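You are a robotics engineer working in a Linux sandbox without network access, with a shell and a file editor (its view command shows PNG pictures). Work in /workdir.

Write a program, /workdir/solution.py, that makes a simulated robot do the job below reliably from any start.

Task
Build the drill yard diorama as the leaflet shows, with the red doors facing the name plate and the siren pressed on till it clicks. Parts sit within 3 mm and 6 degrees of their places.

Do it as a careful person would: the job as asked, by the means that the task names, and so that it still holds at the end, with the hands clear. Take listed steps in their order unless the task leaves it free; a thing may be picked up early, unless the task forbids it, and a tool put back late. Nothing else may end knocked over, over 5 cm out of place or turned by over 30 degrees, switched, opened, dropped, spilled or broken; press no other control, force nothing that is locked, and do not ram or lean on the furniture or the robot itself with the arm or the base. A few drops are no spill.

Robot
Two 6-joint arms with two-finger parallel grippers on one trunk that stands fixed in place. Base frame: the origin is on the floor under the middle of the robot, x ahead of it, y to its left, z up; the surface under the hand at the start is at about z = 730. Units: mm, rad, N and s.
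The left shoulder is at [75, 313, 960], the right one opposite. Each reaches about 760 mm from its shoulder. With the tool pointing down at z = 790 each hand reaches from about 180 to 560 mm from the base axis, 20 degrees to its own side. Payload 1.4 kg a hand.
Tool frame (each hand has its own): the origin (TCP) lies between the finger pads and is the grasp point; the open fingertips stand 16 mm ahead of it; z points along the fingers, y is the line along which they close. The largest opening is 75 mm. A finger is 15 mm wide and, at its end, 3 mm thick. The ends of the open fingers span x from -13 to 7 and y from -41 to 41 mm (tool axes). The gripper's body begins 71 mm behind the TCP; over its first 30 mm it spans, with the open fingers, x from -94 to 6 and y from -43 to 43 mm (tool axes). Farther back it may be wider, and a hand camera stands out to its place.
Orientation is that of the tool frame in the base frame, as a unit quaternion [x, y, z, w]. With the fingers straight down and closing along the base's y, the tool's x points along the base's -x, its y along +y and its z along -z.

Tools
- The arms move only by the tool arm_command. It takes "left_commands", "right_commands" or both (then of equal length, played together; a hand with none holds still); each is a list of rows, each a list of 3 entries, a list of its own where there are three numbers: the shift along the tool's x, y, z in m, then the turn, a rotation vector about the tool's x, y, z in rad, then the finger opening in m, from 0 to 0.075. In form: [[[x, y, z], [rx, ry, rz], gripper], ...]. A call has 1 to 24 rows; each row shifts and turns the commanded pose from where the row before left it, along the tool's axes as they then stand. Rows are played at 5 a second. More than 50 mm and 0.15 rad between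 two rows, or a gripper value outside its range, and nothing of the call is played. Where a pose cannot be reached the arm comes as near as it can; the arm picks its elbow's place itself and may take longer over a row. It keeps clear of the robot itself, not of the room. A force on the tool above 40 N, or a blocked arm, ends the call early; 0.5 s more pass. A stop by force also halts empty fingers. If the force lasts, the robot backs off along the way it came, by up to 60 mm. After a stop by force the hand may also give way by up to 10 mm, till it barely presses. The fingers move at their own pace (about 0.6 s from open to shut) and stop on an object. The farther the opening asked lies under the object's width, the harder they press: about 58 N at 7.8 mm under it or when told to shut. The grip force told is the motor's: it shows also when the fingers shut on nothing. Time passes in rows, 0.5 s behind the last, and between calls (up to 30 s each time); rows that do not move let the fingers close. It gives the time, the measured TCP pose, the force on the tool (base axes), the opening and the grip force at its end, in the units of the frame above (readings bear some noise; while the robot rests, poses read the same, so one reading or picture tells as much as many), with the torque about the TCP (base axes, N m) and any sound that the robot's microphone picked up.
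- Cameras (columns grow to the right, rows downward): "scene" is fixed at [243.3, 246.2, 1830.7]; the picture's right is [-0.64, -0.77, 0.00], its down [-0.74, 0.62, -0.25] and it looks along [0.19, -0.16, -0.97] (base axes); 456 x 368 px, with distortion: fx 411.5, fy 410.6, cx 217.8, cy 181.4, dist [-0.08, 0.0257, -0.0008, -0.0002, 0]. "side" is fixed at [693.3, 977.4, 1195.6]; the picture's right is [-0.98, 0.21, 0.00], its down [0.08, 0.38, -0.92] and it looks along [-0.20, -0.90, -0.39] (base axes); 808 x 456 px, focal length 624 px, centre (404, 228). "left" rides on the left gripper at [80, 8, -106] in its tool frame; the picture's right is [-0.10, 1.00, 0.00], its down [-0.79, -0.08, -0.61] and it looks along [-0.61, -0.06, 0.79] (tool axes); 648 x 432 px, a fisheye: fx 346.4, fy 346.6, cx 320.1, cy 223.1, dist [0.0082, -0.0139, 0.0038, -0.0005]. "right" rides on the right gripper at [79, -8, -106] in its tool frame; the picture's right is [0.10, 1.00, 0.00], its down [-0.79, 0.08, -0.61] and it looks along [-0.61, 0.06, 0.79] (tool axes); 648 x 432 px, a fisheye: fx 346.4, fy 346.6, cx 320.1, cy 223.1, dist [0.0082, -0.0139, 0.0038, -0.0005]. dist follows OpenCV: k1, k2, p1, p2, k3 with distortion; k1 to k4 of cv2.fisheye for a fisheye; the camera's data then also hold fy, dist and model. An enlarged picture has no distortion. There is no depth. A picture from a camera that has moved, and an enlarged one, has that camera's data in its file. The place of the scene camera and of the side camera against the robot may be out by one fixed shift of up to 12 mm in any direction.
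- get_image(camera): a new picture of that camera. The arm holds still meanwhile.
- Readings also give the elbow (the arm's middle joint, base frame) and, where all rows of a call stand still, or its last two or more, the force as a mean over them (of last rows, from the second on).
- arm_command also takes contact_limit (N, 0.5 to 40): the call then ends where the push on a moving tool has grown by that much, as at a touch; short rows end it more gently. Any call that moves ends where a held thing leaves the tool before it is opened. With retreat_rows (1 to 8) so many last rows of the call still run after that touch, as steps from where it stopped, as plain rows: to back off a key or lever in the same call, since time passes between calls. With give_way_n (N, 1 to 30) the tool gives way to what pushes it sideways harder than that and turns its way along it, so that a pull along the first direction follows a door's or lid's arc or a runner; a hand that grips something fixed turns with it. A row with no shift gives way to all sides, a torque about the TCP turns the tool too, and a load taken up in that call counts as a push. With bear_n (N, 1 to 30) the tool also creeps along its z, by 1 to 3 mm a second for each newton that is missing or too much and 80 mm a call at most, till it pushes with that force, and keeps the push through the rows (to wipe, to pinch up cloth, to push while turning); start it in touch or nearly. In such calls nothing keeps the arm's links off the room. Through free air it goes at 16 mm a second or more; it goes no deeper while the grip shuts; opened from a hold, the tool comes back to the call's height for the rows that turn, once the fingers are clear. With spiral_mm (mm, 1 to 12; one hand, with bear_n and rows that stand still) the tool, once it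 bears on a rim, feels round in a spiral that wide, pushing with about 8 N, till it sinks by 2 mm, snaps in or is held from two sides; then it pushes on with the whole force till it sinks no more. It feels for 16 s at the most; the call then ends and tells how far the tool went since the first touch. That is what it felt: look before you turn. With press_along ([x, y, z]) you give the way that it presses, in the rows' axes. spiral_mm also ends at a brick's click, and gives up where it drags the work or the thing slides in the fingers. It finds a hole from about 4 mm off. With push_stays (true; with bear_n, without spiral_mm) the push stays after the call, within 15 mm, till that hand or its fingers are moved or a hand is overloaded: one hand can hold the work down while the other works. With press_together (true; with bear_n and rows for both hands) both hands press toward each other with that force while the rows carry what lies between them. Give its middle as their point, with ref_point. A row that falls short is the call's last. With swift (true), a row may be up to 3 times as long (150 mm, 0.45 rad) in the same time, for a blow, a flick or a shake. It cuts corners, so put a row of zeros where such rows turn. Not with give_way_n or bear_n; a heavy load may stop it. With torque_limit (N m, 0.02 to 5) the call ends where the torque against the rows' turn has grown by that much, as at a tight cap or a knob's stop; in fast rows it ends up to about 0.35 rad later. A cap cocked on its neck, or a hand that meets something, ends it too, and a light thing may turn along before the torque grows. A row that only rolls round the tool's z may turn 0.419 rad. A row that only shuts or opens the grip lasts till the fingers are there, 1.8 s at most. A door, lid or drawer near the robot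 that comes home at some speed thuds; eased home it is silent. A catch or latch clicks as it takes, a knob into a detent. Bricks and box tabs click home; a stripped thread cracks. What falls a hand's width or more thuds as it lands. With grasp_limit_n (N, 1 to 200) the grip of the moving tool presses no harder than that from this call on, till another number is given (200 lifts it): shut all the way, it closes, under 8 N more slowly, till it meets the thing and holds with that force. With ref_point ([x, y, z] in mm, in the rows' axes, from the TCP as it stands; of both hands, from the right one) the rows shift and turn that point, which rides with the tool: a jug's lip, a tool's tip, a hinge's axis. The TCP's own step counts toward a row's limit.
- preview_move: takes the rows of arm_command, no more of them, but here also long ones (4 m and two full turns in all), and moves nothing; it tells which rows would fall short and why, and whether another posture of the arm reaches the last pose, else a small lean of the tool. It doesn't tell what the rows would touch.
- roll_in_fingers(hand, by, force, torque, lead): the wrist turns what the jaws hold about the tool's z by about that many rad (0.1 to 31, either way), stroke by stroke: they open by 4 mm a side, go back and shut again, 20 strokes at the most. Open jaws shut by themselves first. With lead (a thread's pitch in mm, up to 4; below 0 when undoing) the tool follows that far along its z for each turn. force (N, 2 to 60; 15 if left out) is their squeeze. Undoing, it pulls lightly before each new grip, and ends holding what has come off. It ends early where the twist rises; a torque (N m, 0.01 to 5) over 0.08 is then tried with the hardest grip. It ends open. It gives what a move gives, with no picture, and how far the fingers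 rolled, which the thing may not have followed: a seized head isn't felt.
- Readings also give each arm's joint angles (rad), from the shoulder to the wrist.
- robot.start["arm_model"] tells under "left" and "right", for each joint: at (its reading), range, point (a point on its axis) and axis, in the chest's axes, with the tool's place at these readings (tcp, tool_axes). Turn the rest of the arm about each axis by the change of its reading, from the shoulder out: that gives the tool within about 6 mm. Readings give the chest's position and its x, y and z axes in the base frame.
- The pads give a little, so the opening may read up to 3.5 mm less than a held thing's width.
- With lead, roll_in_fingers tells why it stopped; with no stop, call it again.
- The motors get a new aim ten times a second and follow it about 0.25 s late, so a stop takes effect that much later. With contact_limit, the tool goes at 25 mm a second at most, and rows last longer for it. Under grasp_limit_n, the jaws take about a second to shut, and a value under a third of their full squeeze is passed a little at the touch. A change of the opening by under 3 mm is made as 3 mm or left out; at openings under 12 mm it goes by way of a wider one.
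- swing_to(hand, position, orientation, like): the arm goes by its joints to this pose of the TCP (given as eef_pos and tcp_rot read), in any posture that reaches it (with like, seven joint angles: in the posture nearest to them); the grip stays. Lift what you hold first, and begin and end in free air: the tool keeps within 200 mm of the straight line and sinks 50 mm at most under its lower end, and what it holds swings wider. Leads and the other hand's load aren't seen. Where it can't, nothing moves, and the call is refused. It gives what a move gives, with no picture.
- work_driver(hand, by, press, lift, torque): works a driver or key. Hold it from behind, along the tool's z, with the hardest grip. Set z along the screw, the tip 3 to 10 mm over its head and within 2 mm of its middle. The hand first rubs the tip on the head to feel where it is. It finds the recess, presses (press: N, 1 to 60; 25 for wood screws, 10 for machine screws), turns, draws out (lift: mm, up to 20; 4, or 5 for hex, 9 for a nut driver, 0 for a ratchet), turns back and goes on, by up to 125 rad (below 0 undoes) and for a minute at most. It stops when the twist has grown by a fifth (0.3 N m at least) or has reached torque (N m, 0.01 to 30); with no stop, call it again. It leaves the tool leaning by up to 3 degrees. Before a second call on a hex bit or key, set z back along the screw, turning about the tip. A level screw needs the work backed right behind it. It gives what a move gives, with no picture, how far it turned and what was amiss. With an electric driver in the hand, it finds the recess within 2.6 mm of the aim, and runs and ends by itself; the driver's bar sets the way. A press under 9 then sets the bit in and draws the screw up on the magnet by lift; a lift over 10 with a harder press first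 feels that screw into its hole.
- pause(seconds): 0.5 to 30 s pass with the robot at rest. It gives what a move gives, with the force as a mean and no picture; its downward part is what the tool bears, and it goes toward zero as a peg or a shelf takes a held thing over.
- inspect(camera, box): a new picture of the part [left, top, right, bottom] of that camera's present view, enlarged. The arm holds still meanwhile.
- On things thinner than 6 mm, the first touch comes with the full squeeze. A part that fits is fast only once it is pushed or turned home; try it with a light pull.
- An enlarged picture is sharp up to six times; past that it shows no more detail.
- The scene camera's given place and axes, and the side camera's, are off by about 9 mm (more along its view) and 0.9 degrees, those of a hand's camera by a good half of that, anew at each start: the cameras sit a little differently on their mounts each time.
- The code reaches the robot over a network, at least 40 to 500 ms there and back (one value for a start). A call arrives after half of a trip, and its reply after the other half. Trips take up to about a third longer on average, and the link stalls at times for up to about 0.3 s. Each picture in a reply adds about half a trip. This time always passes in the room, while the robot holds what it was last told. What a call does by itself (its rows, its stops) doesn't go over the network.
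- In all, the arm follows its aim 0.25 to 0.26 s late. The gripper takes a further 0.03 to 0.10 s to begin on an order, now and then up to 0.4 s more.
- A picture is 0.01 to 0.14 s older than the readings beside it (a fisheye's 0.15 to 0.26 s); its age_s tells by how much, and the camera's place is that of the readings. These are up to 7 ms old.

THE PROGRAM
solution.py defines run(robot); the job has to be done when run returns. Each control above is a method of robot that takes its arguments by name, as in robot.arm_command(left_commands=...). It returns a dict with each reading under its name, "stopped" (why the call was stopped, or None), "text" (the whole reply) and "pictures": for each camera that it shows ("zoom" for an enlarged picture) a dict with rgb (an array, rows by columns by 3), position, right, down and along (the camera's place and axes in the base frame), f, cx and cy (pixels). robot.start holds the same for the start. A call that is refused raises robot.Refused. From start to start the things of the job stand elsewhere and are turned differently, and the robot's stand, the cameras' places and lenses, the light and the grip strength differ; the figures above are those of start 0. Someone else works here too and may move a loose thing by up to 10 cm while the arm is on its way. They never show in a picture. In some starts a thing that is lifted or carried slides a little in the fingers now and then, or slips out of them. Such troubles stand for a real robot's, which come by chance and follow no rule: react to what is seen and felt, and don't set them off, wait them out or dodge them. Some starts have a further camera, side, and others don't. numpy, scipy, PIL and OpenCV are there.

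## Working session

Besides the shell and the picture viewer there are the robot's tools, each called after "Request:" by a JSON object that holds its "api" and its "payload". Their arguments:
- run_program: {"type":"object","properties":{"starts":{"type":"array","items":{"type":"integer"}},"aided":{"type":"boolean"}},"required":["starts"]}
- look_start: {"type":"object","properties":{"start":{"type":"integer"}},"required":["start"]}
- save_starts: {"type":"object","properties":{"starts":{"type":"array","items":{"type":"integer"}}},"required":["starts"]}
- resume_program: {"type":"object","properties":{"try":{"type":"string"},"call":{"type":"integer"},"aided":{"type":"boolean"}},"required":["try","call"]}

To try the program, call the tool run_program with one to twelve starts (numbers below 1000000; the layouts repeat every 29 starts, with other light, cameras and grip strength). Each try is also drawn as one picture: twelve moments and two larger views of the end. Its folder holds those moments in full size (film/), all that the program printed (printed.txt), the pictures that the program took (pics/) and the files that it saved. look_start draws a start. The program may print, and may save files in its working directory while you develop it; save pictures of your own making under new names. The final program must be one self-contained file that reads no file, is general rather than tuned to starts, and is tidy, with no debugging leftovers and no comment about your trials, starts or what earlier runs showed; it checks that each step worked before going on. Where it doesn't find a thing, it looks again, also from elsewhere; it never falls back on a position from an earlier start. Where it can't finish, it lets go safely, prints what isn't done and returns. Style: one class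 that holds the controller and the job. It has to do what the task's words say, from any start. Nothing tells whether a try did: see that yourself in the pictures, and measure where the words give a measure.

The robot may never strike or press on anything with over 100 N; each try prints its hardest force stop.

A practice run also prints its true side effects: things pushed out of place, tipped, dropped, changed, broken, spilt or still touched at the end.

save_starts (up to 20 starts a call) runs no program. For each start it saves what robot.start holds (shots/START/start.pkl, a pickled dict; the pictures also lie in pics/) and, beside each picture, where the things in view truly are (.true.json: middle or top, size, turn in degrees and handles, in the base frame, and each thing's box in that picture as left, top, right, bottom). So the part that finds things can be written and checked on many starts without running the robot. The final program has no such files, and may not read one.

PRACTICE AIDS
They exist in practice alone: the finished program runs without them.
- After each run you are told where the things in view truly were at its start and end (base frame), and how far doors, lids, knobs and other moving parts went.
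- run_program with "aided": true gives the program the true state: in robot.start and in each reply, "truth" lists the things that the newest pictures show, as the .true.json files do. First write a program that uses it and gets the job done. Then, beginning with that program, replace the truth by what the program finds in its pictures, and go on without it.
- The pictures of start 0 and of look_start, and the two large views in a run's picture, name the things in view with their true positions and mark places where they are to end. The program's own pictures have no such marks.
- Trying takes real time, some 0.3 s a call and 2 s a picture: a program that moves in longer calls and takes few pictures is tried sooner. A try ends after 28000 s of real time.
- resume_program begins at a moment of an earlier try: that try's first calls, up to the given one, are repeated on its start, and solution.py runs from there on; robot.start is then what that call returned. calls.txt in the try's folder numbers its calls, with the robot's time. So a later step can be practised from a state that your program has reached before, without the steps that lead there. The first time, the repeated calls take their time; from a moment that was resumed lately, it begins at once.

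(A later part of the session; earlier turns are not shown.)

```bash
cd /workdir; cat src/a_geom.py src/b_shapes.py src/b_things.py
```

```text
import functools
import itertools
from types import SimpleNamespace as Bag

import cv2
import numpy as np
from scipy.linalg import block_diag
from scipy.spatial import ConvexHull
from scipy.spatial.transform import Rotation

# ---------------------------------------------------------------- poses

X, Y, Z = np.eye(3)
DEG = np.pi / 180


def turn(vector):
    return cv2.Rodrigues(np.asarray(vector, float))[0]


def turn_of(R):
    return Rotation.from_matrix(R[:3, :3]).as_rotvec()


def pose(R=np.eye(3), p=(0, 0, 0)):
    T = np.eye(4)
    T[:3, :3], T[:3, 3] = R, p
    return T


def shift(*p):
    return pose(p=np.ravel(p))


def skew(v):
    return np.cross(np.eye(3), v)


def spin(axis, angles):
    """The pose, or the stack of poses, turned about a unit axis."""
    angles, K = np.asarray(angles, float)[..., None, None], np.pad(skew(axis), (0, 1))
    return np.eye(4) + np.sin(angles) * K + (1 - np.cos(angles)) * (K @ K)


def inv(T):
    """The inverse of one pose or of a stack of poses."""
    out = np.zeros_like(T)
    out[..., :3, :3] = np.swapaxes(T[..., :3, :3], -1, -2)
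    out[..., :3, 3:] = -out[..., :3, :3] @ T[..., :3, 3:]
    out[..., 3, 3] = 1
    return out


def at(T, points):
    """Points carried by one pose or by a stack of poses."""
    points = np.asarray(points, float)
    if points.ndim == 1:
        return T[..., :3, :3] @ points + T[..., :3, 3]
    return points @ np.swapaxes(T[..., :3, :3], -1, -2) + T[..., None, :3, 3]


def about(pivot, twist):
    """The motion that turns by twist[3:] about a point and shifts it by twist[:3]."""
    R = turn(twist[3:])
    return pose(R, pivot - R @ pivot + twist[:3])


def twist_between(A, B):
    """Shift and turn, in the outer frame's axes, that take pose A to pose B."""
    return np.r_[B[:3, 3] - A[:3, 3], turn_of(B[:3, :3] @ A[:3, :3].T)]


def blend(A, B, share):
    return about(A[:3, 3], twist_between(A, B) * share) @ A


def norm(v):
    return np.linalg.norm(v, axis=-1)


def unit(v):
    return v / (norm(v)[..., None] + 1e-12)


def spread(mm, degrees, R=np.eye(3)):
    """The covariance of a twist, from its deviations along and about the axes R."""
    axes = np.kron(np.eye(2), R)
    return axes @ np.diag(np.r_[np.ones(3) * mm, np.ones(3) * degrees * DEG] ** 2) @ axes.T


# ---------------------------------------------------------------- shapes (mm)

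BRICK, TILE, CREAM, DOOR = (135, 66, 50), (160, 72, 54), (195, 186, 165), (165, 38, 34)
PANE, SLATE, ROAD, PAVING = (45, 48, 52), (70, 75, 88), (92, 93, 98), (180, 174, 162)
WOOD, PINE, YELLOW, WHITE = (120, 80, 46), (178, 146, 98), (200, 160, 45), (225, 220, 205)
BLUE, RED, GREEN = (40, 78, 145), (190, 38, 36), (38, 72, 52)
GREY, CLOTH, IRON, GLASS = (142, 142, 135), (84, 116, 88), (62, 63, 68), (200, 185, 125)
STONE, BRASS, PAPER, CARBON = (165, 155, 138), (150, 115, 45), (220, 210, 195), (52, 52, 52)


def solid(points, colour, top=None, hole=False):
    """A convex piece: its planes with their colours, and its edges with the normals beside them."""
    points = np.asarray(points, float)
    hull = ConvexHull(points)
    _, first, face = np.unique(hull.equations.round(4) + 0.0, axis=0, return_index=True, return_inverse=True)
    planes = hull.equations[first]
    edges = [(*np.intersect1d(hull.simplices[i], hull.simplices[j]), face[i], face[j])
             for i, row in enumerate(hull.neighbors) for j in row if face[i] < face[j]]
    a, b, left, right = np.array(edges).T
    colours = np.where(planes[:, 2:3] * (-1 if hole else 1) > 0.99, top or colour, colour)
    return Bag(points=points, planes=planes, colours=colours, hole=hole, ends=(a, b),
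               edges=np.stack([points[a], points[b], planes[left, :3], planes[right, :3]], 1))


def loft(levels, colour, centre=(0, 0), **more):
    """A piece with rectangular cross sections: (z, half length, half width) each."""
    return solid([(centre[0] + i * x, centre[1] + j * y, z)
                  for z, x, y in levels for i in (-1, 1) for j in (-1, 1)], colour, **more)


def box(xs, ys, zs, colour, **more):
    return solid(list(itertools.product(xs, ys, zs)), colour, **more)


def lathe(levels, colour, centre=(0, 0), sides=24, **more):
    """A round piece: (z, radius) each."""
    angles = np.arange(sides) * 2 * np.pi / sides
    return solid([(centre[0] + r * np.cos(a), centre[1] + r * np.sin(a), z)
                  for z, r in levels for a in angles], colour, **more)


def shape(pieces):
    """Pieces joined into one thing; those marked as holes are cut out of the others."""
    counts = [len(p.planes) for p in pieces]
    points = np.vstack([p.points for p in pieces])
    edges = np.vstack([p.edges for p in pieces])
    hole = np.array([p.hole for p in pieces])
    return Bag(planes=np.vstack([p.planes for p in pieces]), colours=np.vstack([p.colours for p in pieces]),
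               starts=np.cumsum([0] + counts[:-1]), owner=np.repeat(np.arange(len(pieces)), counts),
               hole=hole, edges=edges, sharp=(edges[:, 2] * edges[:, 3]).sum(1) < 0.88,
               hollow=np.repeat(hole, [len(p.edges) for p in pieces]),
               low=points.min(0), high=points.max(0), pieces=pieces)


# ---------------------------------------------------------------- the kit (mm)
# Each thing's origin is the middle of its underside; doors and name plate face its -y.

TABLE_Z, BOARD_HEIGHT, BASE_HEIGHT, PLUG_HEIGHT = 730, 9, 14, 8
TOWER_SITE, HOUSE_SITE, BUTT_SITE = (-72, 24), (28, 26), (104, 34)
POST_SITES, HOLDER_SITES = ((-108, -46), (108, -46)), ((320, 30), (320, 90))
PINCH = np.array([0.5, 0, 13])  # the spot between the fingertips, in the tool's frame
DOWN = pose(np.diag([-1.0, 1, -1]))
FINGER = ((16, -6, 0, 2.8), (-9, -29, 0.8, 7.2), (-30, -48, 2, 16), (-50, -80, 4.3, 24.4), (-60, -90, 4.3, 24.4))
FINGER_FRONT = 6.5  # with FINGER's z, x of the back edge, inner and outer face


def plug(z, x, y, centre=(0, 0)):
    return loft([(z, x, y), (z + PLUG_HEIGHT - 2, x, y), (z + PLUG_HEIGHT, x - 2, y - 2)], CREAM, centre)


def recess(x, y):
    return loft([(0, x, y), (PLUG_HEIGHT, x, y)], BRICK, hole=True)


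def walls(x, y, z):
    return [loft([(0, x, y), (z - 4, x, y)], BRICK), loft([(z - 4, x, y), (z, x, y)], CREAM),
            loft([(z - 1, x - 0.7, y - 0.7), (z + 0.05, x - 0.7, y - 0.7)], TILE),
            plug(z, x - 6.3, y - 6.3), recess(x - 5.8, y - 5.8)]


def framed(face, depth, xs, zs, colour):
    """A window or door leaf in its frame, on the wall that lies so many quarter turns from the front."""
    def sheet(rim, proud, paint):
        corners = itertools.product((xs[0] + rim, xs[1] - rim), (1 - depth, -depth - proud),
                                    (zs[0] and zs[0] + rim, zs[1] - rim))
        return solid(at(spin(Z, face * np.pi / 2), list(corners)), paint)
    return [sheet(0, 0.05, CREAM), sheet(1.3, 0.1, colour)]


def doors(depth, middle, half, height):
    return [piece for xs in ((-half, 0.7), (-0.7, half))
            for piece in framed(0, depth, np.add(xs, middle), (0, height), DOOR)]


def base_pieces():
    z = BASE_HEIGHT
    pieces = [loft([(0, 130, 70), (z - 0.1, 130, 70)], WOOD), box((-42, 42), (-70.2, -69), (1.5, 11), BRASS),
              box((-128.7, 128.7), (-7.4, 68.7), (z - 1, z), PAVING),
              box((-128.7, 128.7), (-68.7, -7.4), (z - 1, z), ROAD),
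              plug(z, 21.7, 21.7, TOWER_SITE), plug(z, 39.7, 19.7, HOUSE_SITE),
              lathe([(z, 19), (z + 8, 19)], CREAM, BUTT_SITE),
              lathe([(z + 0.01, 15.7), (z + 8, 15.7)], PAVING, BUTT_SITE, hole=True)]
    for site in POST_SITES:
        pieces += [lathe([(z, 11), (z + 1.5, 11)], CREAM, site), lathe([(2, 7.5), (z + 1.5, 7.5)], IRON, site, hole=True)]
    pieces += [box((x - 0.7, x + 0.7), (-63.5, -10.8), (z - 1, z + 0.05), WHITE) for x in (-13, 28.1, 69.2)]
    pieces += [solid([(x + dx + side, y, h) for dx, y in ((0, -13.5), (10, -40.3))
                      for side in (-0.7, 0.7) for h in (z - 1, z + 0.05)], YELLOW)
               for x in -92.8 + 9.1 * np.arange(6)]
    return pieces


@functools.cache
def fingers(opening):
    """A gripper's two fingers and its body, in the tool's frame."""
    pieces = [solid([(x, side * (opening / 2 + y), z) for z, back, *faces in pair
                     for x in (back, FINGER_FRONT) for y in faces], CARBON)
              for side in (-1, 1) for pair in zip(FINGER, FINGER[1:])]
    form = shape(pieces + [box((-90, FINGER_FRONT), (-43, 43), (-90, -55), CARBON)])
    level = form.edges[:, :2, 2]
    form.edges, form.sharp, form.hollow = (
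        values[(level.max(1) > -50) & ((level[:, 0] != level[:, 1]) | (level[:, 0] == FINGER[0][0]))]
        for values in (form.edges, form.sharp, form.hollow))
    return form


def kind(name, pieces, blocks=None, turns=1, key=None, rests=(), width=None, spots=(), sides=(0,), askew=False):
    """A sort of thing.

    blocks are boxes (two corners each) that enclose it, turns is its symmetry about z and key the colour
    that gives it away. rests are its ways to lie other than upright, as an axis and degrees. The fingers
    take it across its width at the spots (x, z), from the sides (degrees about z).
    """
    form = shape(pieces)
    blocks = np.array(blocks or [(form.low, form.high)], float)
    corners = np.vstack([piece.points for piece in pieces])
    rests = [spin(axis, degrees * DEG) for axis, degrees in ((Z, 0), *rests)]
    rests = [shift(0, 0, -at(rest, corners)[:, 2].min()) @ rest for rest in rests]
    counts = np.ceil((blocks[:, 1] - blocks[:, 0]) / 20).astype(int) + 1
    skin = [point for (low, high), count in zip(blocks, counts) if width
            for point in itertools.product(*map(np.linspace, low, high, count))]
    return Bag(name=name, form=form, blocks=blocks, middle=(form.low + form.high) / 2, corners=corners,
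               radius=norm(form.high - form.low) / 2, skin=np.array(skin), key=key, rests=rests,
               turns=spin(Z, np.arange(turns) * 2 * np.pi / turns),
               width=width, spots=spots, sides=sides, askew=askew, grasps=None)


def storey(name, trim, turns):
    return kind(name, walls(28, 28, 50) + trim, [((-28, -28, 0), (28, 28, 50)), ((-22, -22, 50), (22, 22, 58))],
                turns, BRICK, [(X, 90), (X, 180)] + [(X, -90), (Y, 90), (Y, -90)] * (turns == 1), 56,
                [(0, 26), (0, 38)], range(0, 360 // turns, 90))


ROUND = 24
STOREY = storey("storey", [], 4)
GROUND = storey("ground storey", doors(28, 0, 12.5, 39.3), 1)
WINDOW = storey("window storey", [p for k in range(4) for p in framed(k, 28, (-10.4, 10.4), (13.7, 38.7), PANE)], 4)
HOUSE_TRIM = [p for k in (1, 3) for p in framed(k, 46, (-9.4, 9.4), (16, 35.2), PANE)]
HOUSE_TRAITS = dict(blocks=[((-46, -26, 0), (46, 26, 48)), ((-40, -20, 48), (40, 20, 56))], key=BRICK, width=52,
                    rests=[(X, 90), (X, -90), (Y, 90), (Y, -90), (X, 180)],
                    spots=[(x, z) for x in (-36, -18, 0, 18, 36) for z in (24, 36)], askew=True)
SHELL = kind("pump house", walls(46, 26, 48) + HOUSE_TRIM, turns=2, **HOUSE_TRAITS)
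HOUSE = kind("pump house", walls(46, 26, 48) + HOUSE_TRIM + doors(26, -21, 16, 37) + doors(26, 21, 16, 37),
             sides=(0, 180), **HOUSE_TRAITS)
ROOF = kind("roof", [loft([(0, 49, 29), (9.6, 49, 29)], STONE), loft([(9.6, 49, 29), (25.8, 49, 0.2)], SLATE),
                     loft([(24.5, 49, 1.3), (26.6, 49, 1.3)], TILE), recess(40.2, 20.2)],
            [((-49, -29, 0), (49, 29, 10)), ((-49, -22, 10), (49, 22, 18)), ((-49, -9, 18), (49, 9, 27))],
            2, SLATE, [(X, 150), (Y, 90)], 58, [(x, z) for x in (-32, -16, 0, 16, 32) for z in (5, 6.5, 8)])
DECK = kind("roof deck", [loft([(0, 29, 29), (12, 29, 29)], STONE), recess(22.2, 22.2),
                          lathe([(12, 6.9), (24.7, 6.9)], IRON), lathe([(24.7, 4.6), (30, 4.6), (31, 3.4)], IRON)]
            + [box(*[(-28, 28), (y - 0.9, y + 0.9)][::order], (20.8, 22.6), YELLOW)
               for order in (1, -1) for y in (-27.3, 27.3)],
            [((-29, -29, 0), (29, 29, 23)), ((-7, -7, 23), (7, 7, 31))],
            4, YELLOW, [(X, 90), (X, 163)], 58, [(x, z) for x in (-14, 0, 14) for z in (5.5, 7, 9)])
SIREN = kind("siren", [lathe([(0, 9.5), (13.4, 9.5)], DOOR), lathe([(13.4, 10.6), (16.4, 5.8), (18, 1)], RED),
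                       lathe([(0, 4.8), (7, 4.8)], DOOR, hole=True)],
             turns=ROUND, key=RED, rests=[(X, 85), (X, 153)], width=20, spots=[(0, 5.5), (0, 7), (0, 9)])
BUTT = kind("water butt", [lathe([(0, 14), (1, 15), (36.2, 15), (38, 3)], BLUE)],
            turns=ROUND, key=BLUE, rests=[(X, 90), (X, 180)], width=30, spots=[(0, 19), (0, 26)])
POST = kind("lantern post", [lathe([(0, 7), (28.8, 7), (34, 2.2)], GREEN, sides=16),
                             lathe([(29, 2.2), (76.5, 2.2)], GREEN, sides=16),
                             lathe([(76.5, 3.7), (87.4, 6.8)], GLASS, sides=16),
                             lathe([(87.4, 7.6), (95, 1.5), (97, 1)], GREEN, sides=16)],
            turns=ROUND, key=GREEN, rests=[(X, 90)], width=14, spots=[(0, 20), (0, 23)])
BASE = kind("base", base_pieces(), [((-130, -70, 0), (130, 70, 14.5)), ((-94, 2, 14), (123, 53, 22))])
BOARD = kind("board", [loft([(0, 380, 160), (BOARD_HEIGHT, 380, 160)], PINE, top=GREY),
                       loft([(BOARD_HEIGHT, 15, 50), (BOARD_HEIGHT + 10, 15, 50)], PINE, (320, 60))],
             [((-380, -160, -20), (380, 160, BOARD_HEIGHT)), ((305, 10, 0), (335, 110, BOARD_HEIGHT + 10))])
TABLE = kind("table", [box((-700, 545), (-260, 560), (-20, 0), CLOTH)],
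             [((-700, -300, -100), (600, 600, 0)), ((545, -700, 0), (800, 600, 900))])
LEAFLET = kind("leaflet", [box((-210, 210), (0, 328), (-2, 0), PAPER)], key=PAPER)
LEAFLET.rests = [spin(X, 54 * DEG)]
TRUNK = kind("trunk", [box((-100, 135), (-390, 390), (800, 905), CARBON)])
PARKED_HAND = kind("parked hand", [box((-120, 110), (-70, 70), (-280, 16), CARBON)])
```

```bash
cd /workdir; cat src/c_vision.py src/d_arm.py
```

```text
# ---------------------------------------------------------------- pictures

def view_of(picture):
    """A picture with its camera; T is the camera's pose: right, down, along and place."""
    axes = np.array([picture["right"], picture["down"], picture["along"]], float).T
    return Bag(rgb=picture["rgb"], T=pose(Rotation.from_matrix(axes).as_matrix(), picture["position"]),
               f=np.array([picture["f"], picture.get("fy", picture["f"])]),
               c=np.array([picture["cx"], picture["cy"]]) - 0.5,
               model=picture.get("model"), dist=picture.get("dist"), blurred={}, cast=np.zeros(3))


def bend(view, r):
    """How far from the picture's middle, in focal lengths, a ray of slope r lands."""
    k = view.dist
    if view.model == "fisheye":
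        t = np.arctan(r)
        return t * (1 + t**2 * (k[0] + t**2 * (k[1] + t**2 * (k[2] + t**2 * k[3]))))
    if view.model == "radial":
        return r * (1 + k[0] * r**2 + k[1] * r**4)
    return r


def project(view, points):
    p = (np.asarray(points, float) - view.T[:3, 3]) @ view.T[:3, :3]
    slope = p[..., :2] / np.maximum(p[..., 2:], 1e-3)
    r = norm(slope)[..., None] + 1e-9
    return slope / r * bend(view, r) * view.f + view.c


def rays_through(view, pixels):
    flat = (np.asarray(pixels, float) - view.c) / view.f
    slopes = np.tan(np.linspace(0, 1.4, 400))
    r = np.interp(norm(flat), bend(view, slopes), slopes)[..., None]
    return unit(np.concatenate([unit(flat) * r, np.ones_like(r)], -1)) @ view.T[:3, :3].T


def inside(view, pixels, margin=0):
    size = np.array(view.rgb.shape[1::-1])
    return ((pixels >= margin) & (pixels <= size - 1 - margin)).all(-1)


def sample(view, pixels, step=1.0):
    """The picture's colours at a table of pixels, smoothed to suit their spacing."""
    level = int(round(2 * np.log2(max(step, 1))))
    if level not in view.blurred:
        view.blurred[level] = cv2.GaussianBlur(view.rgb.astype(np.float32), (0, 0), 0.55 * 2 ** (level / 2))
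    return cv2.remap(view.blurred[level], pixels.astype(np.float32), None, cv2.INTER_LINEAR,
                     borderMode=cv2.BORDER_REPLICATE)


def cast(things, eye, rays):
    """For rays from one point: how far each goes, the shaded colour it meets and that thing's number."""
    depth = np.full(len(rays), np.inf)
    colour = np.full((len(rays), 3), 140.0)
    which = np.full(len(rays), -1)
    for number, (form, T) in enumerate(things):
        origin, local = at(inv(T), eye), rays @ T[:3, :3] + 1e-9
        low, high = (form.low - origin) / local, (form.high - origin) / local
        enter, leave = np.minimum(low, high).max(1), np.maximum(low, high).min(1)
        near = np.flatnonzero((enter <= leave) & (leave > 0) & (enter < depth))
        if not len(near):
            continue
        slant = (form.planes[:, :3] @ local[near].T).astype(np.float32)
        reach = -(form.planes @ np.r_[origin, 1]).astype(np.float32)[:, None] / slant
        enter = np.maximum.reduceat(np.where(slant < 0, reach, -np.inf), form.starts)
        leave = np.minimum.reduceat(np.where(slant > 0, reach, np.inf), form.starts)
        first = enter[~form.hole]
        for start, end in zip(enter[form.hole], leave[form.hole]):
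            first = np.where((start < first + 0.05) & (first < end), end, first)
        first = np.where((first < leave[~form.hole]) & (first > 0), first, np.inf)
        piece, first = np.flatnonzero(~form.hole)[first.argmin(0)], first.min(0)
        hit = first < depth[near]
        own = (form.owner[:, None] == piece[hit]) | form.hole[form.owner, None]
        plane = ((reach[:, hit] == first[hit]) & own).argmax(0)
        up = form.planes[plane, :3] @ T[2, :3] * np.where(form.hole[form.owner[plane]], -1, 1)
        depth[near[hit]], which[near[hit]] = first[hit], number
        colour[near[hit]] = form.colours[plane] * (0.72 + 0.28 * up)[:, None]
    return depth, colour, which


def edge_points(view, things, others, step, most):
    """Points on the things' visible edges, with the colours expected across each."""
    eye = view.T[:3, 3]
    ends = []
    for form, T in things:
        facing = np.einsum("eij,ej->ei", form.edges[:, 2:], at(inv(T), eye) - form.edges[:, 0]) > 0
        shown = form.sharp & (facing.any(1) | form.hollow) | (facing[:, 0] != facing[:, 1]) & ~form.hollow
        ends.append(at(T, form.edges[shown, :2].reshape(-1, 3)).reshape(-1, 2, 3))
    a, b = np.vstack(ends).transpose(1, 0, 2)
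    length = norm(unit(a - eye) - unit(b - eye)) * view.f[0]
    total = np.cumsum(length)
    marks = np.arange(0.5, min(total[-1] / (2 * step), 6 * most)) * max(2 * step, total[-1] / (6 * most))
    edge = np.minimum(np.searchsorted(total, marks), len(a) - 1)
    points = b[edge] + (a - b)[edge] * ((total[edge] - marks) / length[edge])[:, None]
    keep = np.flatnonzero(inside(view, project(view, points), 3 * step))
    distance = norm(points[keep] - eye)
    keep = keep[cast(things + others, eye, unit(points[keep] - eye))[0] > distance - 0.25]
    keep = keep[np.linspace(0, len(keep) - 1, min(len(keep), most)).astype(int)]
    points, tangent = points[keep], unit(b - a)[edge[keep]]
    normal = unit(np.cross(points - eye, tangent))
    pitch = norm(points - eye) * step / view.f[0]
    across = points[:, None] + (normal * pitch[:, None])[:, None] * np.arange(-2.5, 3)[:, None]
    colours = cast(things + others, eye, unit(across.reshape(-1, 3) - eye))[1].reshape(-1, 6, 3)
    return Bag(points=points, tangent=tangent, normal=normal, pitch=pitch, colours=colours, edge=edge[keep])


OPPONENT = np.array([[0.33, 0.33, 0.33], [1.1, -1.1, 0], [0.5, 0.5, -1]], np.float32).T


def edge_likeness(view, e, step, reach):
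    """How well the picture matches each expected edge, for shifts of -reach to reach steps across it."""
    pixel = project(view, e.points)
    across = project(view, e.points + e.normal * e.pitch[:, None]) - pixel
    along = unit(project(view, e.points + e.tangent * 0.1) - pixel) * 1.5 * step
    line = pixel[:, None] + across[:, None] * np.arange(-reach - 3.5, reach + 4)[:, None]
    seen = sum(sample(view, line + along[:, None] * k, step) for k in (-1, 0, 1)) / 3
    window = np.lib.stride_tricks.sliding_window_view
    level = window(seen.mean(2), 8, 1).mean(2) + 12
    seen = window(np.diff(seen, axis=1) @ OPPONENT, 7, 1)
    steps = np.pad(np.diff(e.colours, axis=1) @ OPPONENT, ((0, 0), (2, 2), (0, 0)))
    wanted = 0.3 * steps[:, :-2] + 0.4 * steps[:, 1:-1] + 0.3 * steps[:, 2:]
    wanted = (wanted / (e.colours.mean((1, 2)) + 12)[:, None, None]).transpose(0, 2, 1)
    strength = (wanted**2).sum((1, 2))
    match = np.einsum("nsck,nck->ns", seen, wanted) / level
    energy = np.einsum("nsck,nsck->ns", seen, seen) / level**2
    likeness = np.maximum(2 * match / (strength[:, None] + energy + 0.001), 0) ** 2
    return likeness * inside(view, line[:, 4:-3]), strength / (strength + 0.01)


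DRAWS = np.random.default_rng(0).normal(size=(3000, 6)) * np.linspace(0, 1.4, 3000)[:, None] ** 0.3


def settle(likeness, weight, slopes, rest, pull, twist, width):
    """From a first twist on, draw the edges to the likeliest shifts nearby. Returns twist and information."""
    shifts = np.arange(likeness.shape[1]) - likeness.shape[1] // 2
    for width in np.geomspace(max(width, 1.0), 0.9, 7):
        near = likeness * np.exp(-0.5 * ((shifts - (slopes @ twist)[:, None]) / width) ** 2)
        mass = near.sum(1) + 1e-9
        goal = slopes @ twist + 1.5 * (near @ shifts / mass - slopes @ twist)
        trust = weight * near.max(1) ** 2 / (near.max(1) + 0.1)
        trust *= min(1, 60 / (trust.sum() + 1e-9)) / (0.45 * width) ** 2
        information = slopes.T @ (slopes * trust[:, None])
        twist = np.linalg.solve(information + pull, slopes.T @ (trust * goal) + pull @ rest)
    return twist, information


def fit(view, things, others, pivot, prior, most=260):
    """Move the things as one, within the prior covariance, till their edges match the picture.

    Returns the motion, its twist about the pivot, the picture's information on that twist,
    how much edge is in view and the share of it that matches (0 to 1).
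    """
    pull = np.linalg.inv(prior)
    motion, twist, doubt = np.eye(4), np.zeros(6), prior
    result = Bag(motion=motion, twist=twist, information=np.zeros((6, 6)), edges=0.0, match=0.0)
    scale = view.f[0] / np.mean([norm(T[:3, 3] - view.T[:3, 3]) for _, T in things])
    size = max(np.sort(form.high - form.low)[1] for form, _ in things) * scale
    finest = max(1.0, min(scale / 4, size / 30))
    step = finest
    for stage in range(3):
        moved = [(form, motion @ T) for form, T in things]
        centre = pivot + twist[:3]
        if stage == 0:
            lever = norm(things[0][1][:3, 3] - pivot) + size / scale / 2
            doubt_px = scale * np.sqrt(max(np.diag(prior)[:3]) + max(np.diag(prior)[3:]) * lever**2)
            step = np.clip(doubt_px / 5, finest, max(size / 22, finest))
        else:
            step = max(finest, step / 2.2) if stage == 1 else finest
        e = edge_points(view, moved, others, step, most if stage else most * 2 // 3)
        if len(e.points) < 8:
            return result
        slopes = np.c_[e.normal, np.cross(e.points - centre, e.normal)] / e.pitch[:, None]
        sway = np.sqrt(np.einsum("ni,ij,nj->n", slopes, doubt, slopes))
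        reach = int(np.clip(2.5 * sway.max(), 6, 45))
        likeness, weight = edge_likeness(view, e, step, reach)
        firsts, width = [np.zeros(6)], 2.0 if stage == 1 else 1.3
        if stage == 0 and sway.mean() > 1.2:
            width = np.clip(sway.mean() / 4, 1.2, 3)
            soft = cv2.GaussianBlur(likeness.astype(np.float32), (int(4 * width) | 1, 1), width * 0.8)
            soft = np.pad(soft * weight[:, None].astype(np.float32), ((0, 0), (1, 1)))
            draws = DRAWS @ np.linalg.cholesky(prior).T
            column = np.clip((slopes @ draws.T + reach + 1.5).astype(np.int32), 0, 2 * reach + 2)
            firsts = draws[np.argsort(-np.take_along_axis(soft, column, 1).sum(0))[:6]]
        best = None
        for first in firsts:
            change, information = settle(likeness, weight, slopes, -twist, pull, first, width)
            column = np.clip(slopes @ change + reach, 0, 2 * reach)
            close = np.exp(-0.5 * ((np.arange(2 * reach + 1) - column[:, None]) / 1.2) ** 2)
            match = weight @ (likeness * close).max(1) / (weight.sum() + 1e-9)
            merit = match - 0.004 * (twist + change) @ pull @ (twist + change)
            if best is None or merit > best[0]:
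                best = merit, match, change, information
        _, match, change, information = best
        motion = about(centre, change) @ motion
        twist = np.r_[at(motion, pivot) - pivot, turn_of(motion)]
        doubt = np.linalg.inv(information + pull)
    return Bag(motion=motion, twist=twist, information=information, edges=weight.sum(), match=match)


def tints(rgb):
    """Brightness, red against green and yellow against blue, as logarithms."""
    return np.log(np.asarray(rgb, np.float32) + 8) @ np.array([[1 / 3, 1, 0.5], [1 / 3, -1, 0.5], [1 / 3, 0, -1]], np.float32)


TINT_SCALE = np.array([0.3, 0.14, 0.16], np.float32)


def seen_tints(view, points, grain):
    """The tints that a table of points shows, over spots of grain mm, freed of the camera's colour cast."""
    step = grain * view.f[0] / norm(points - view.T[:3, 3]).mean()
    return tints(sample(view, project(view, points), step)) - view.cast


def balance(view, things, plain):
    """Take the picture's colour cast from where it shows the thing with the number plain."""
    height, width = view.rgb.shape[:2]
    pixels = np.stack(np.meshgrid(np.linspace(5, width - 5, 28), np.linspace(5, height - 5, 24)), -1)
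    _, colour, which = cast(things, view.T[:3, 3], rays_through(view, pixels).reshape(-1, 3))
    if (which == plain).sum() > 25:
        view.cast = np.median((tints(sample(view, pixels, 2)).reshape(-1, 3) - tints(colour))[which == plain], 0)


def agreement(view, sort, T, others):
    """The share of a thing that is in plain view, and the share of that which has the right colours."""
    eye = view.T[:3, 3]
    spots = at(T, sort.form.low + SPOTS * (sort.form.high - sort.form.low))
    rays = unit(spots - eye)
    depth, colour, which = cast([(sort.form, T)], eye, rays)
    own = which == 0
    shown = own & (cast(others, eye, rays)[0] > depth) & inside(view, project(view, spots))
    if shown.sum() < 12:
        return 0.0, 0.0
    off = (seen_tints(view, spots[None, shown], 1.5)[0] - tints(colour[shown])) / TINT_SCALE
    return shown.sum() / own.sum(), np.exp(-(off**2).sum(1) / 8).mean()


SPOTS = np.random.default_rng(1).random((500, 3))


def level_grid(centre, half, cell):
    xs, ys = (np.arange(-(h // cell), h // cell + 1) * cell for h in np.ones(2) * half)
    return centre + np.stack([*np.meshgrid(xs, ys), np.zeros((len(ys), len(xs)))], -1)


def patches(view, sort, centre, half, known, count):
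    """The likeliest places, on a level around the centre, where a sort's key colour shows outside known things."""
    cell = np.clip(sort.radius / 25, 1.5, 5)
    grid, eye = level_grid(centre, half, cell), view.T[:3, 3]
    off = (seen_tints(view, grid, 1.5) - tints(np.multiply(sort.key, 0.9))) / (TINT_SCALE * (1.3, 1.2, 1.2))
    coarse = grid[::3, ::3]
    free = cast(known, eye, unit(coarse.reshape(-1, 3) - eye))[2].reshape(coarse.shape[:2]) < 0
    free = cv2.resize(cv2.erode(free.astype(np.uint8), np.ones((3, 3))), grid.shape[1::-1])
    likeness = np.exp(-0.5 * (off**2).sum(-1)) * free * inside(view, project(view, grid))
    width = min(sort.radius, 1.5 * sort.form.high[0]) / cell
    heat = cv2.GaussianBlur(likeness.astype(np.float32), (0, 0), width / 2)
    peaks = np.argwhere((heat == cv2.dilate(heat, np.ones((int(width) | 1,) * 2))) & (heat > 0.008))
    return [grid[i, j] for i, j in sorted(peaks, key=lambda p: -heat[p[0], p[1]])[:count]]


def guesses(view, sort, rest, centre, half, ground, count=2):
    """The poses of a thing, lying in one way on the level of the centre, whose drawings best match the picture."""
    cell, eye = max(sort.radius / 16, 1.0), view.T[:3, 3]
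    middle = at(rest, sort.middle)
    grid = level_grid(centre + Z * middle[2], np.add(half, 1.2 * sort.radius), cell)
    seen = np.ascontiguousarray(seen_tints(view, grid, cell) / TINT_SCALE, np.float32)
    patch = level_grid(centre + Z * middle[2], 1.2 * sort.radius, cell / 2)
    size = (len(patch) + 1) // 2
    rays = unit(patch.reshape(-1, 3) - eye)
    behind = cast(ground, eye, rays)[1]
    period = 360 // len(sort.turns) if abs(rest[2, 2]) > 0.99 else 360
    found = []
    for yaw in np.arange(0, period, 15):
        T = shift(centre) @ spin(Z, yaw * DEG) @ shift(-middle[0], -middle[1], 0) @ rest
        _, colour, which = cast([(sort.form, T)], eye, rays)
        drawn = np.where(which[:, None] == 0, colour, behind).reshape(patch.shape).astype(np.float32)
        drawn = tints(cv2.GaussianBlur(drawn, (0, 0), 1.1)[::2, ::2]) / TINT_SCALE
        mask = cv2.dilate((which == 0).reshape(patch.shape[:2]).astype(np.uint8), np.ones((11, 11)))[::2, ::2]
        score = np.nan_to_num(cv2.matchTemplate(seen, drawn, cv2.TM_CCOEFF_NORMED, mask=mask), posinf=0)
        i, j = np.unravel_index(score.argmax(), score.shape)
        found.append((score[i, j], shift(grid[i + size // 2, j + size // 2] - centre - Z * middle[2]) @ T))
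    return sorted(found, key=lambda guess: -guess[0])[:count]


def mosaic(whole, parts):
    """Enlarged pictures of one camera, joined into a single one."""
    f = parts[0].f
    corners = np.array([(corner - p.c) / p.f * f for p in parts for corner in (np.zeros(2), p.rgb.shape[1::-1])])
    size = tuple(np.ptp(corners, axis=0).astype(int))
    view = Bag(T=whole.T, f=f, c=-corners.min(0), model=None, dist=None, blurred={}, cast=whole.cast)
    pixels = np.stack(np.meshgrid(*map(np.arange, size)), -1)
    view.rgb = sample(whole, project(whole, whole.T[:3, 3] + rays_through(view, pixels))).astype(np.uint8)
    for p in parts:
        warp = np.c_[np.diag(f / p.f), view.c - p.c * f / p.f]
        cv2.warpAffine(p.rgb, warp, size, view.rgb, borderMode=cv2.BORDER_TRANSPARENT)
    return view


# ---------------------------------------------------------------- arms (mm, rad)

SIDES = {"left": 1, "right": -1}
AXES = np.array([Z, Y, Y, Y, X, Z])
UPPER_ARM, FOREARM, WRIST, HAND = 264, (245, 60), 74, np.array([-44, 0, -166.3])
LINKS = [np.eye(4), shift(20, 0, 0), shift(0, 0, UPPER_ARM) @ spin(Y, -np.pi / 2),
         shift(FOREARM[0], 0, FOREARM[1]) @ spin(Y, -np.pi / 2), shift(0, 0, -WRIST), np.eye(4)]
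LOW = np.array([-1.6, -1.3, 0.38, -1.536, -1.536, -2.059])
HIGH = np.array([1.6, 2.05, 2.9, 1.536, 1.536, 2.059])
STIFFNESS = np.array([80, 80, 80, 10, 10, 10]) * 1000.0  # N mm per rad


def shoulder(side):
    return np.array([60, 300 * side, 960.0])


def links(side, joints):
    """The frames of the six links and of the tool, for one posture or a stack of postures."""
    frames = [shift(shoulder(side))]
    for k, (link, axis) in enumerate(zip(LINKS, AXES)):
        frames.append(frames[-1] @ link @ spin(axis, joints[..., k]))
    return frames[1:] + [frames[-1] @ shift(HAND) @ DOWN]


def tool_at(side, joints):
    return links(side, joints)[-1]


def jacobian(side, joints, pivot):
    frames = np.array(links(side, joints)[:6])
    axes = np.einsum("kij,kj->ki", frames[:, :3, :3], AXES)
    return np.c_[np.cross(axes, pivot - frames[:, :3, 3]), axes].T


def joints_for(side, T):
    """The posture for a pose of the tool, or for a stack of them; not a number where it is too far."""
    level = T @ DOWN
    wrist = at(level, -HAND) - shoulder(side)
    yaw = np.arctan2(wrist[..., 1], wrist[..., 0])
    M = spin(Z, -yaw) @ level
    pitch = np.arctan2(M[..., 0, 2], M[..., 2, 2])
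    out = norm(wrist[..., :2]) - LINKS[1][0, 3] + WRIST * np.sin(pitch)
    up = wrist[..., 2] + WRIST * np.cos(pitch)
    fore = np.hypot(*FOREARM)
    cosine = (out**2 + up**2 - UPPER_ARM**2 - fore**2) / (2 * UPPER_ARM * fore)
    bent = np.arccos(np.where(abs(cosine) <= 1, cosine, np.nan))
    lean = np.arctan2(out, up) - np.arctan2(fore * np.sin(bent), UPPER_ARM + fore * cosine)
    elbow = bent + np.arctan2(FOREARM[1], FOREARM[0])
    return np.stack([yaw, lean, elbow, pitch - lean - elbow + np.pi, -np.arcsin(np.clip(M[..., 1, 2], -1, 1)),
                     np.arctan2(M[..., 1, 0], M[..., 1, 1])], -1)


def strain(joints):
    """A cost that grows near the joints' ends and is infinite past them."""
    room = np.nan_to_num(np.minimum(joints - LOW, HIGH - joints), nan=-1)
    return np.where(room.min(-1) > 0.035, (np.maximum(1 - room / 0.3, 0) ** 2).sum(-1), np.inf)


def hand_balls(inner, outer):
    """Balls (x, y, z, radius) in the tool's frame that cover the hand while its opening changes."""
    levels = np.array(FINGER)[::-1]
    balls = [(x, y, -72, 14) for x in (-5, -44, -83) for y in (-32, 0, 32)]
    balls += [(-44, 0, z, 33) for z in (-100, -133, -166)] + [(-80, 0, -98, 16), (88, 0, -117, 23)]
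    balls += [(x, 0, -117, 11) for x in (0, 20, 40, 60)]
    for z in (16, 10, 2, -9, -20, -30, -40, -50, -60):
        back, near, far = (np.interp(z, levels[:, 0], column) for column in levels.T[1:])
        balls += [(x, side * y, z, 0) for x in np.linspace(FINGER_FRONT, back, 2 + int(-back / 22))
                  for y in (inner / 2 + near, outer / 2 + far) for side in (-1, 1)]
    return np.array(balls)


def arm_balls(side, joints, hand):
    """The middles of the balls that cover a whole arm, and their radii."""
    frames = links(side, joints)
    fore = [(x, 0, FOREARM[1], 38) for x in (65, 125, 185, 245)]
    parts = ((frames[2], np.array(fore)), (frames[3], np.array([(0, 0, -40, 38), (55, 0, -WRIST, 38)])), (frames[6], hand))
    return (np.concatenate([at(T, balls[:, :3]) for T, balls in parts], -2),
            np.concatenate([balls[:, 3] for _, balls in parts]))


def gap_to(things, points, radii=0.0, most=40):
    """For each set of balls, the least gap to the blocks of the things (kind, pose), up to a most."""
    gap = np.full(len(points), float(most))
    if not len(points):
        return gap
    pad = np.max(radii) + most
    low, high = points.min(1) - pad, points.max(1) + pad
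    for sort, T in things:
        for block in sort.blocks:
            middle, half = at(T, block.mean(0)), (block[1] - block[0]) / 2
            extent = abs(T[:3, :3]) @ half
            near = ((low < middle + extent) & (high > middle - extent)).all(1)
            beyond = abs((points[near] - middle) @ T[:3, :3]) - half
            a, b, c = np.moveaxis(beyond, -1, 0)
            outside = np.sqrt(np.maximum(a, 0) ** 2 + np.maximum(b, 0) ** 2 + np.maximum(c, 0) ** 2)
            distance = outside + np.minimum(np.maximum(np.maximum(a, b), c), 0)
            gap[near] = np.minimum(gap[near], (distance - radii).min(1))
    return gap


def grasps_of(sort):
    """The tool's poses in a part's frame for taking it, what each costs and whether the fingers meet it askew."""
    if sort.grasps is None:
        slants = [(0, 0)] + [(a, b) for a in (-26, -14, 0, 14, 26) for b in (-18, 0, 18) if a or b] * sort.askew
        lowest = min(z for _, z in sort.spots)
        poses, costs, askew = [], [], []
        for side, (x, z), (yaw, roll) in itertools.product(sort.sides, sort.spots, slants):
            skewed = bool(yaw or roll)
            if skewed and (z == lowest or abs(x) < sort.form.high[0] / 2):
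                continue
            leans = spin(Y, np.arange(-180, 180, 7.5) * DEG)
            T = spin(Z, side * DEG) @ shift(x, 0, z) @ spin(Z, yaw * DEG) @ spin(X, roll * DEG) @ leans
            T = T @ DOWN @ shift(-PINCH)
            balls = hand_balls(*[75 if skewed else sort.width + 12] * 2)
            T = T[gap_to([(sort, np.eye(4))], at(T, balls[:, :3]), balls[:, 3]) > 3]
            cost = (x / 40) ** 2 + 1.5 * (z - lowest) / sort.form.high[2] + 2 * skewed + (yaw**2 + roll**2) / 300
            poses, costs, askew = poses + [T], costs + [cost] * len(T), askew + [skewed] * len(T)
        sort.grasps = Bag(poses=np.vstack(poses), costs=np.array(costs), askew=np.array(askew))
    return sort.grasps
```

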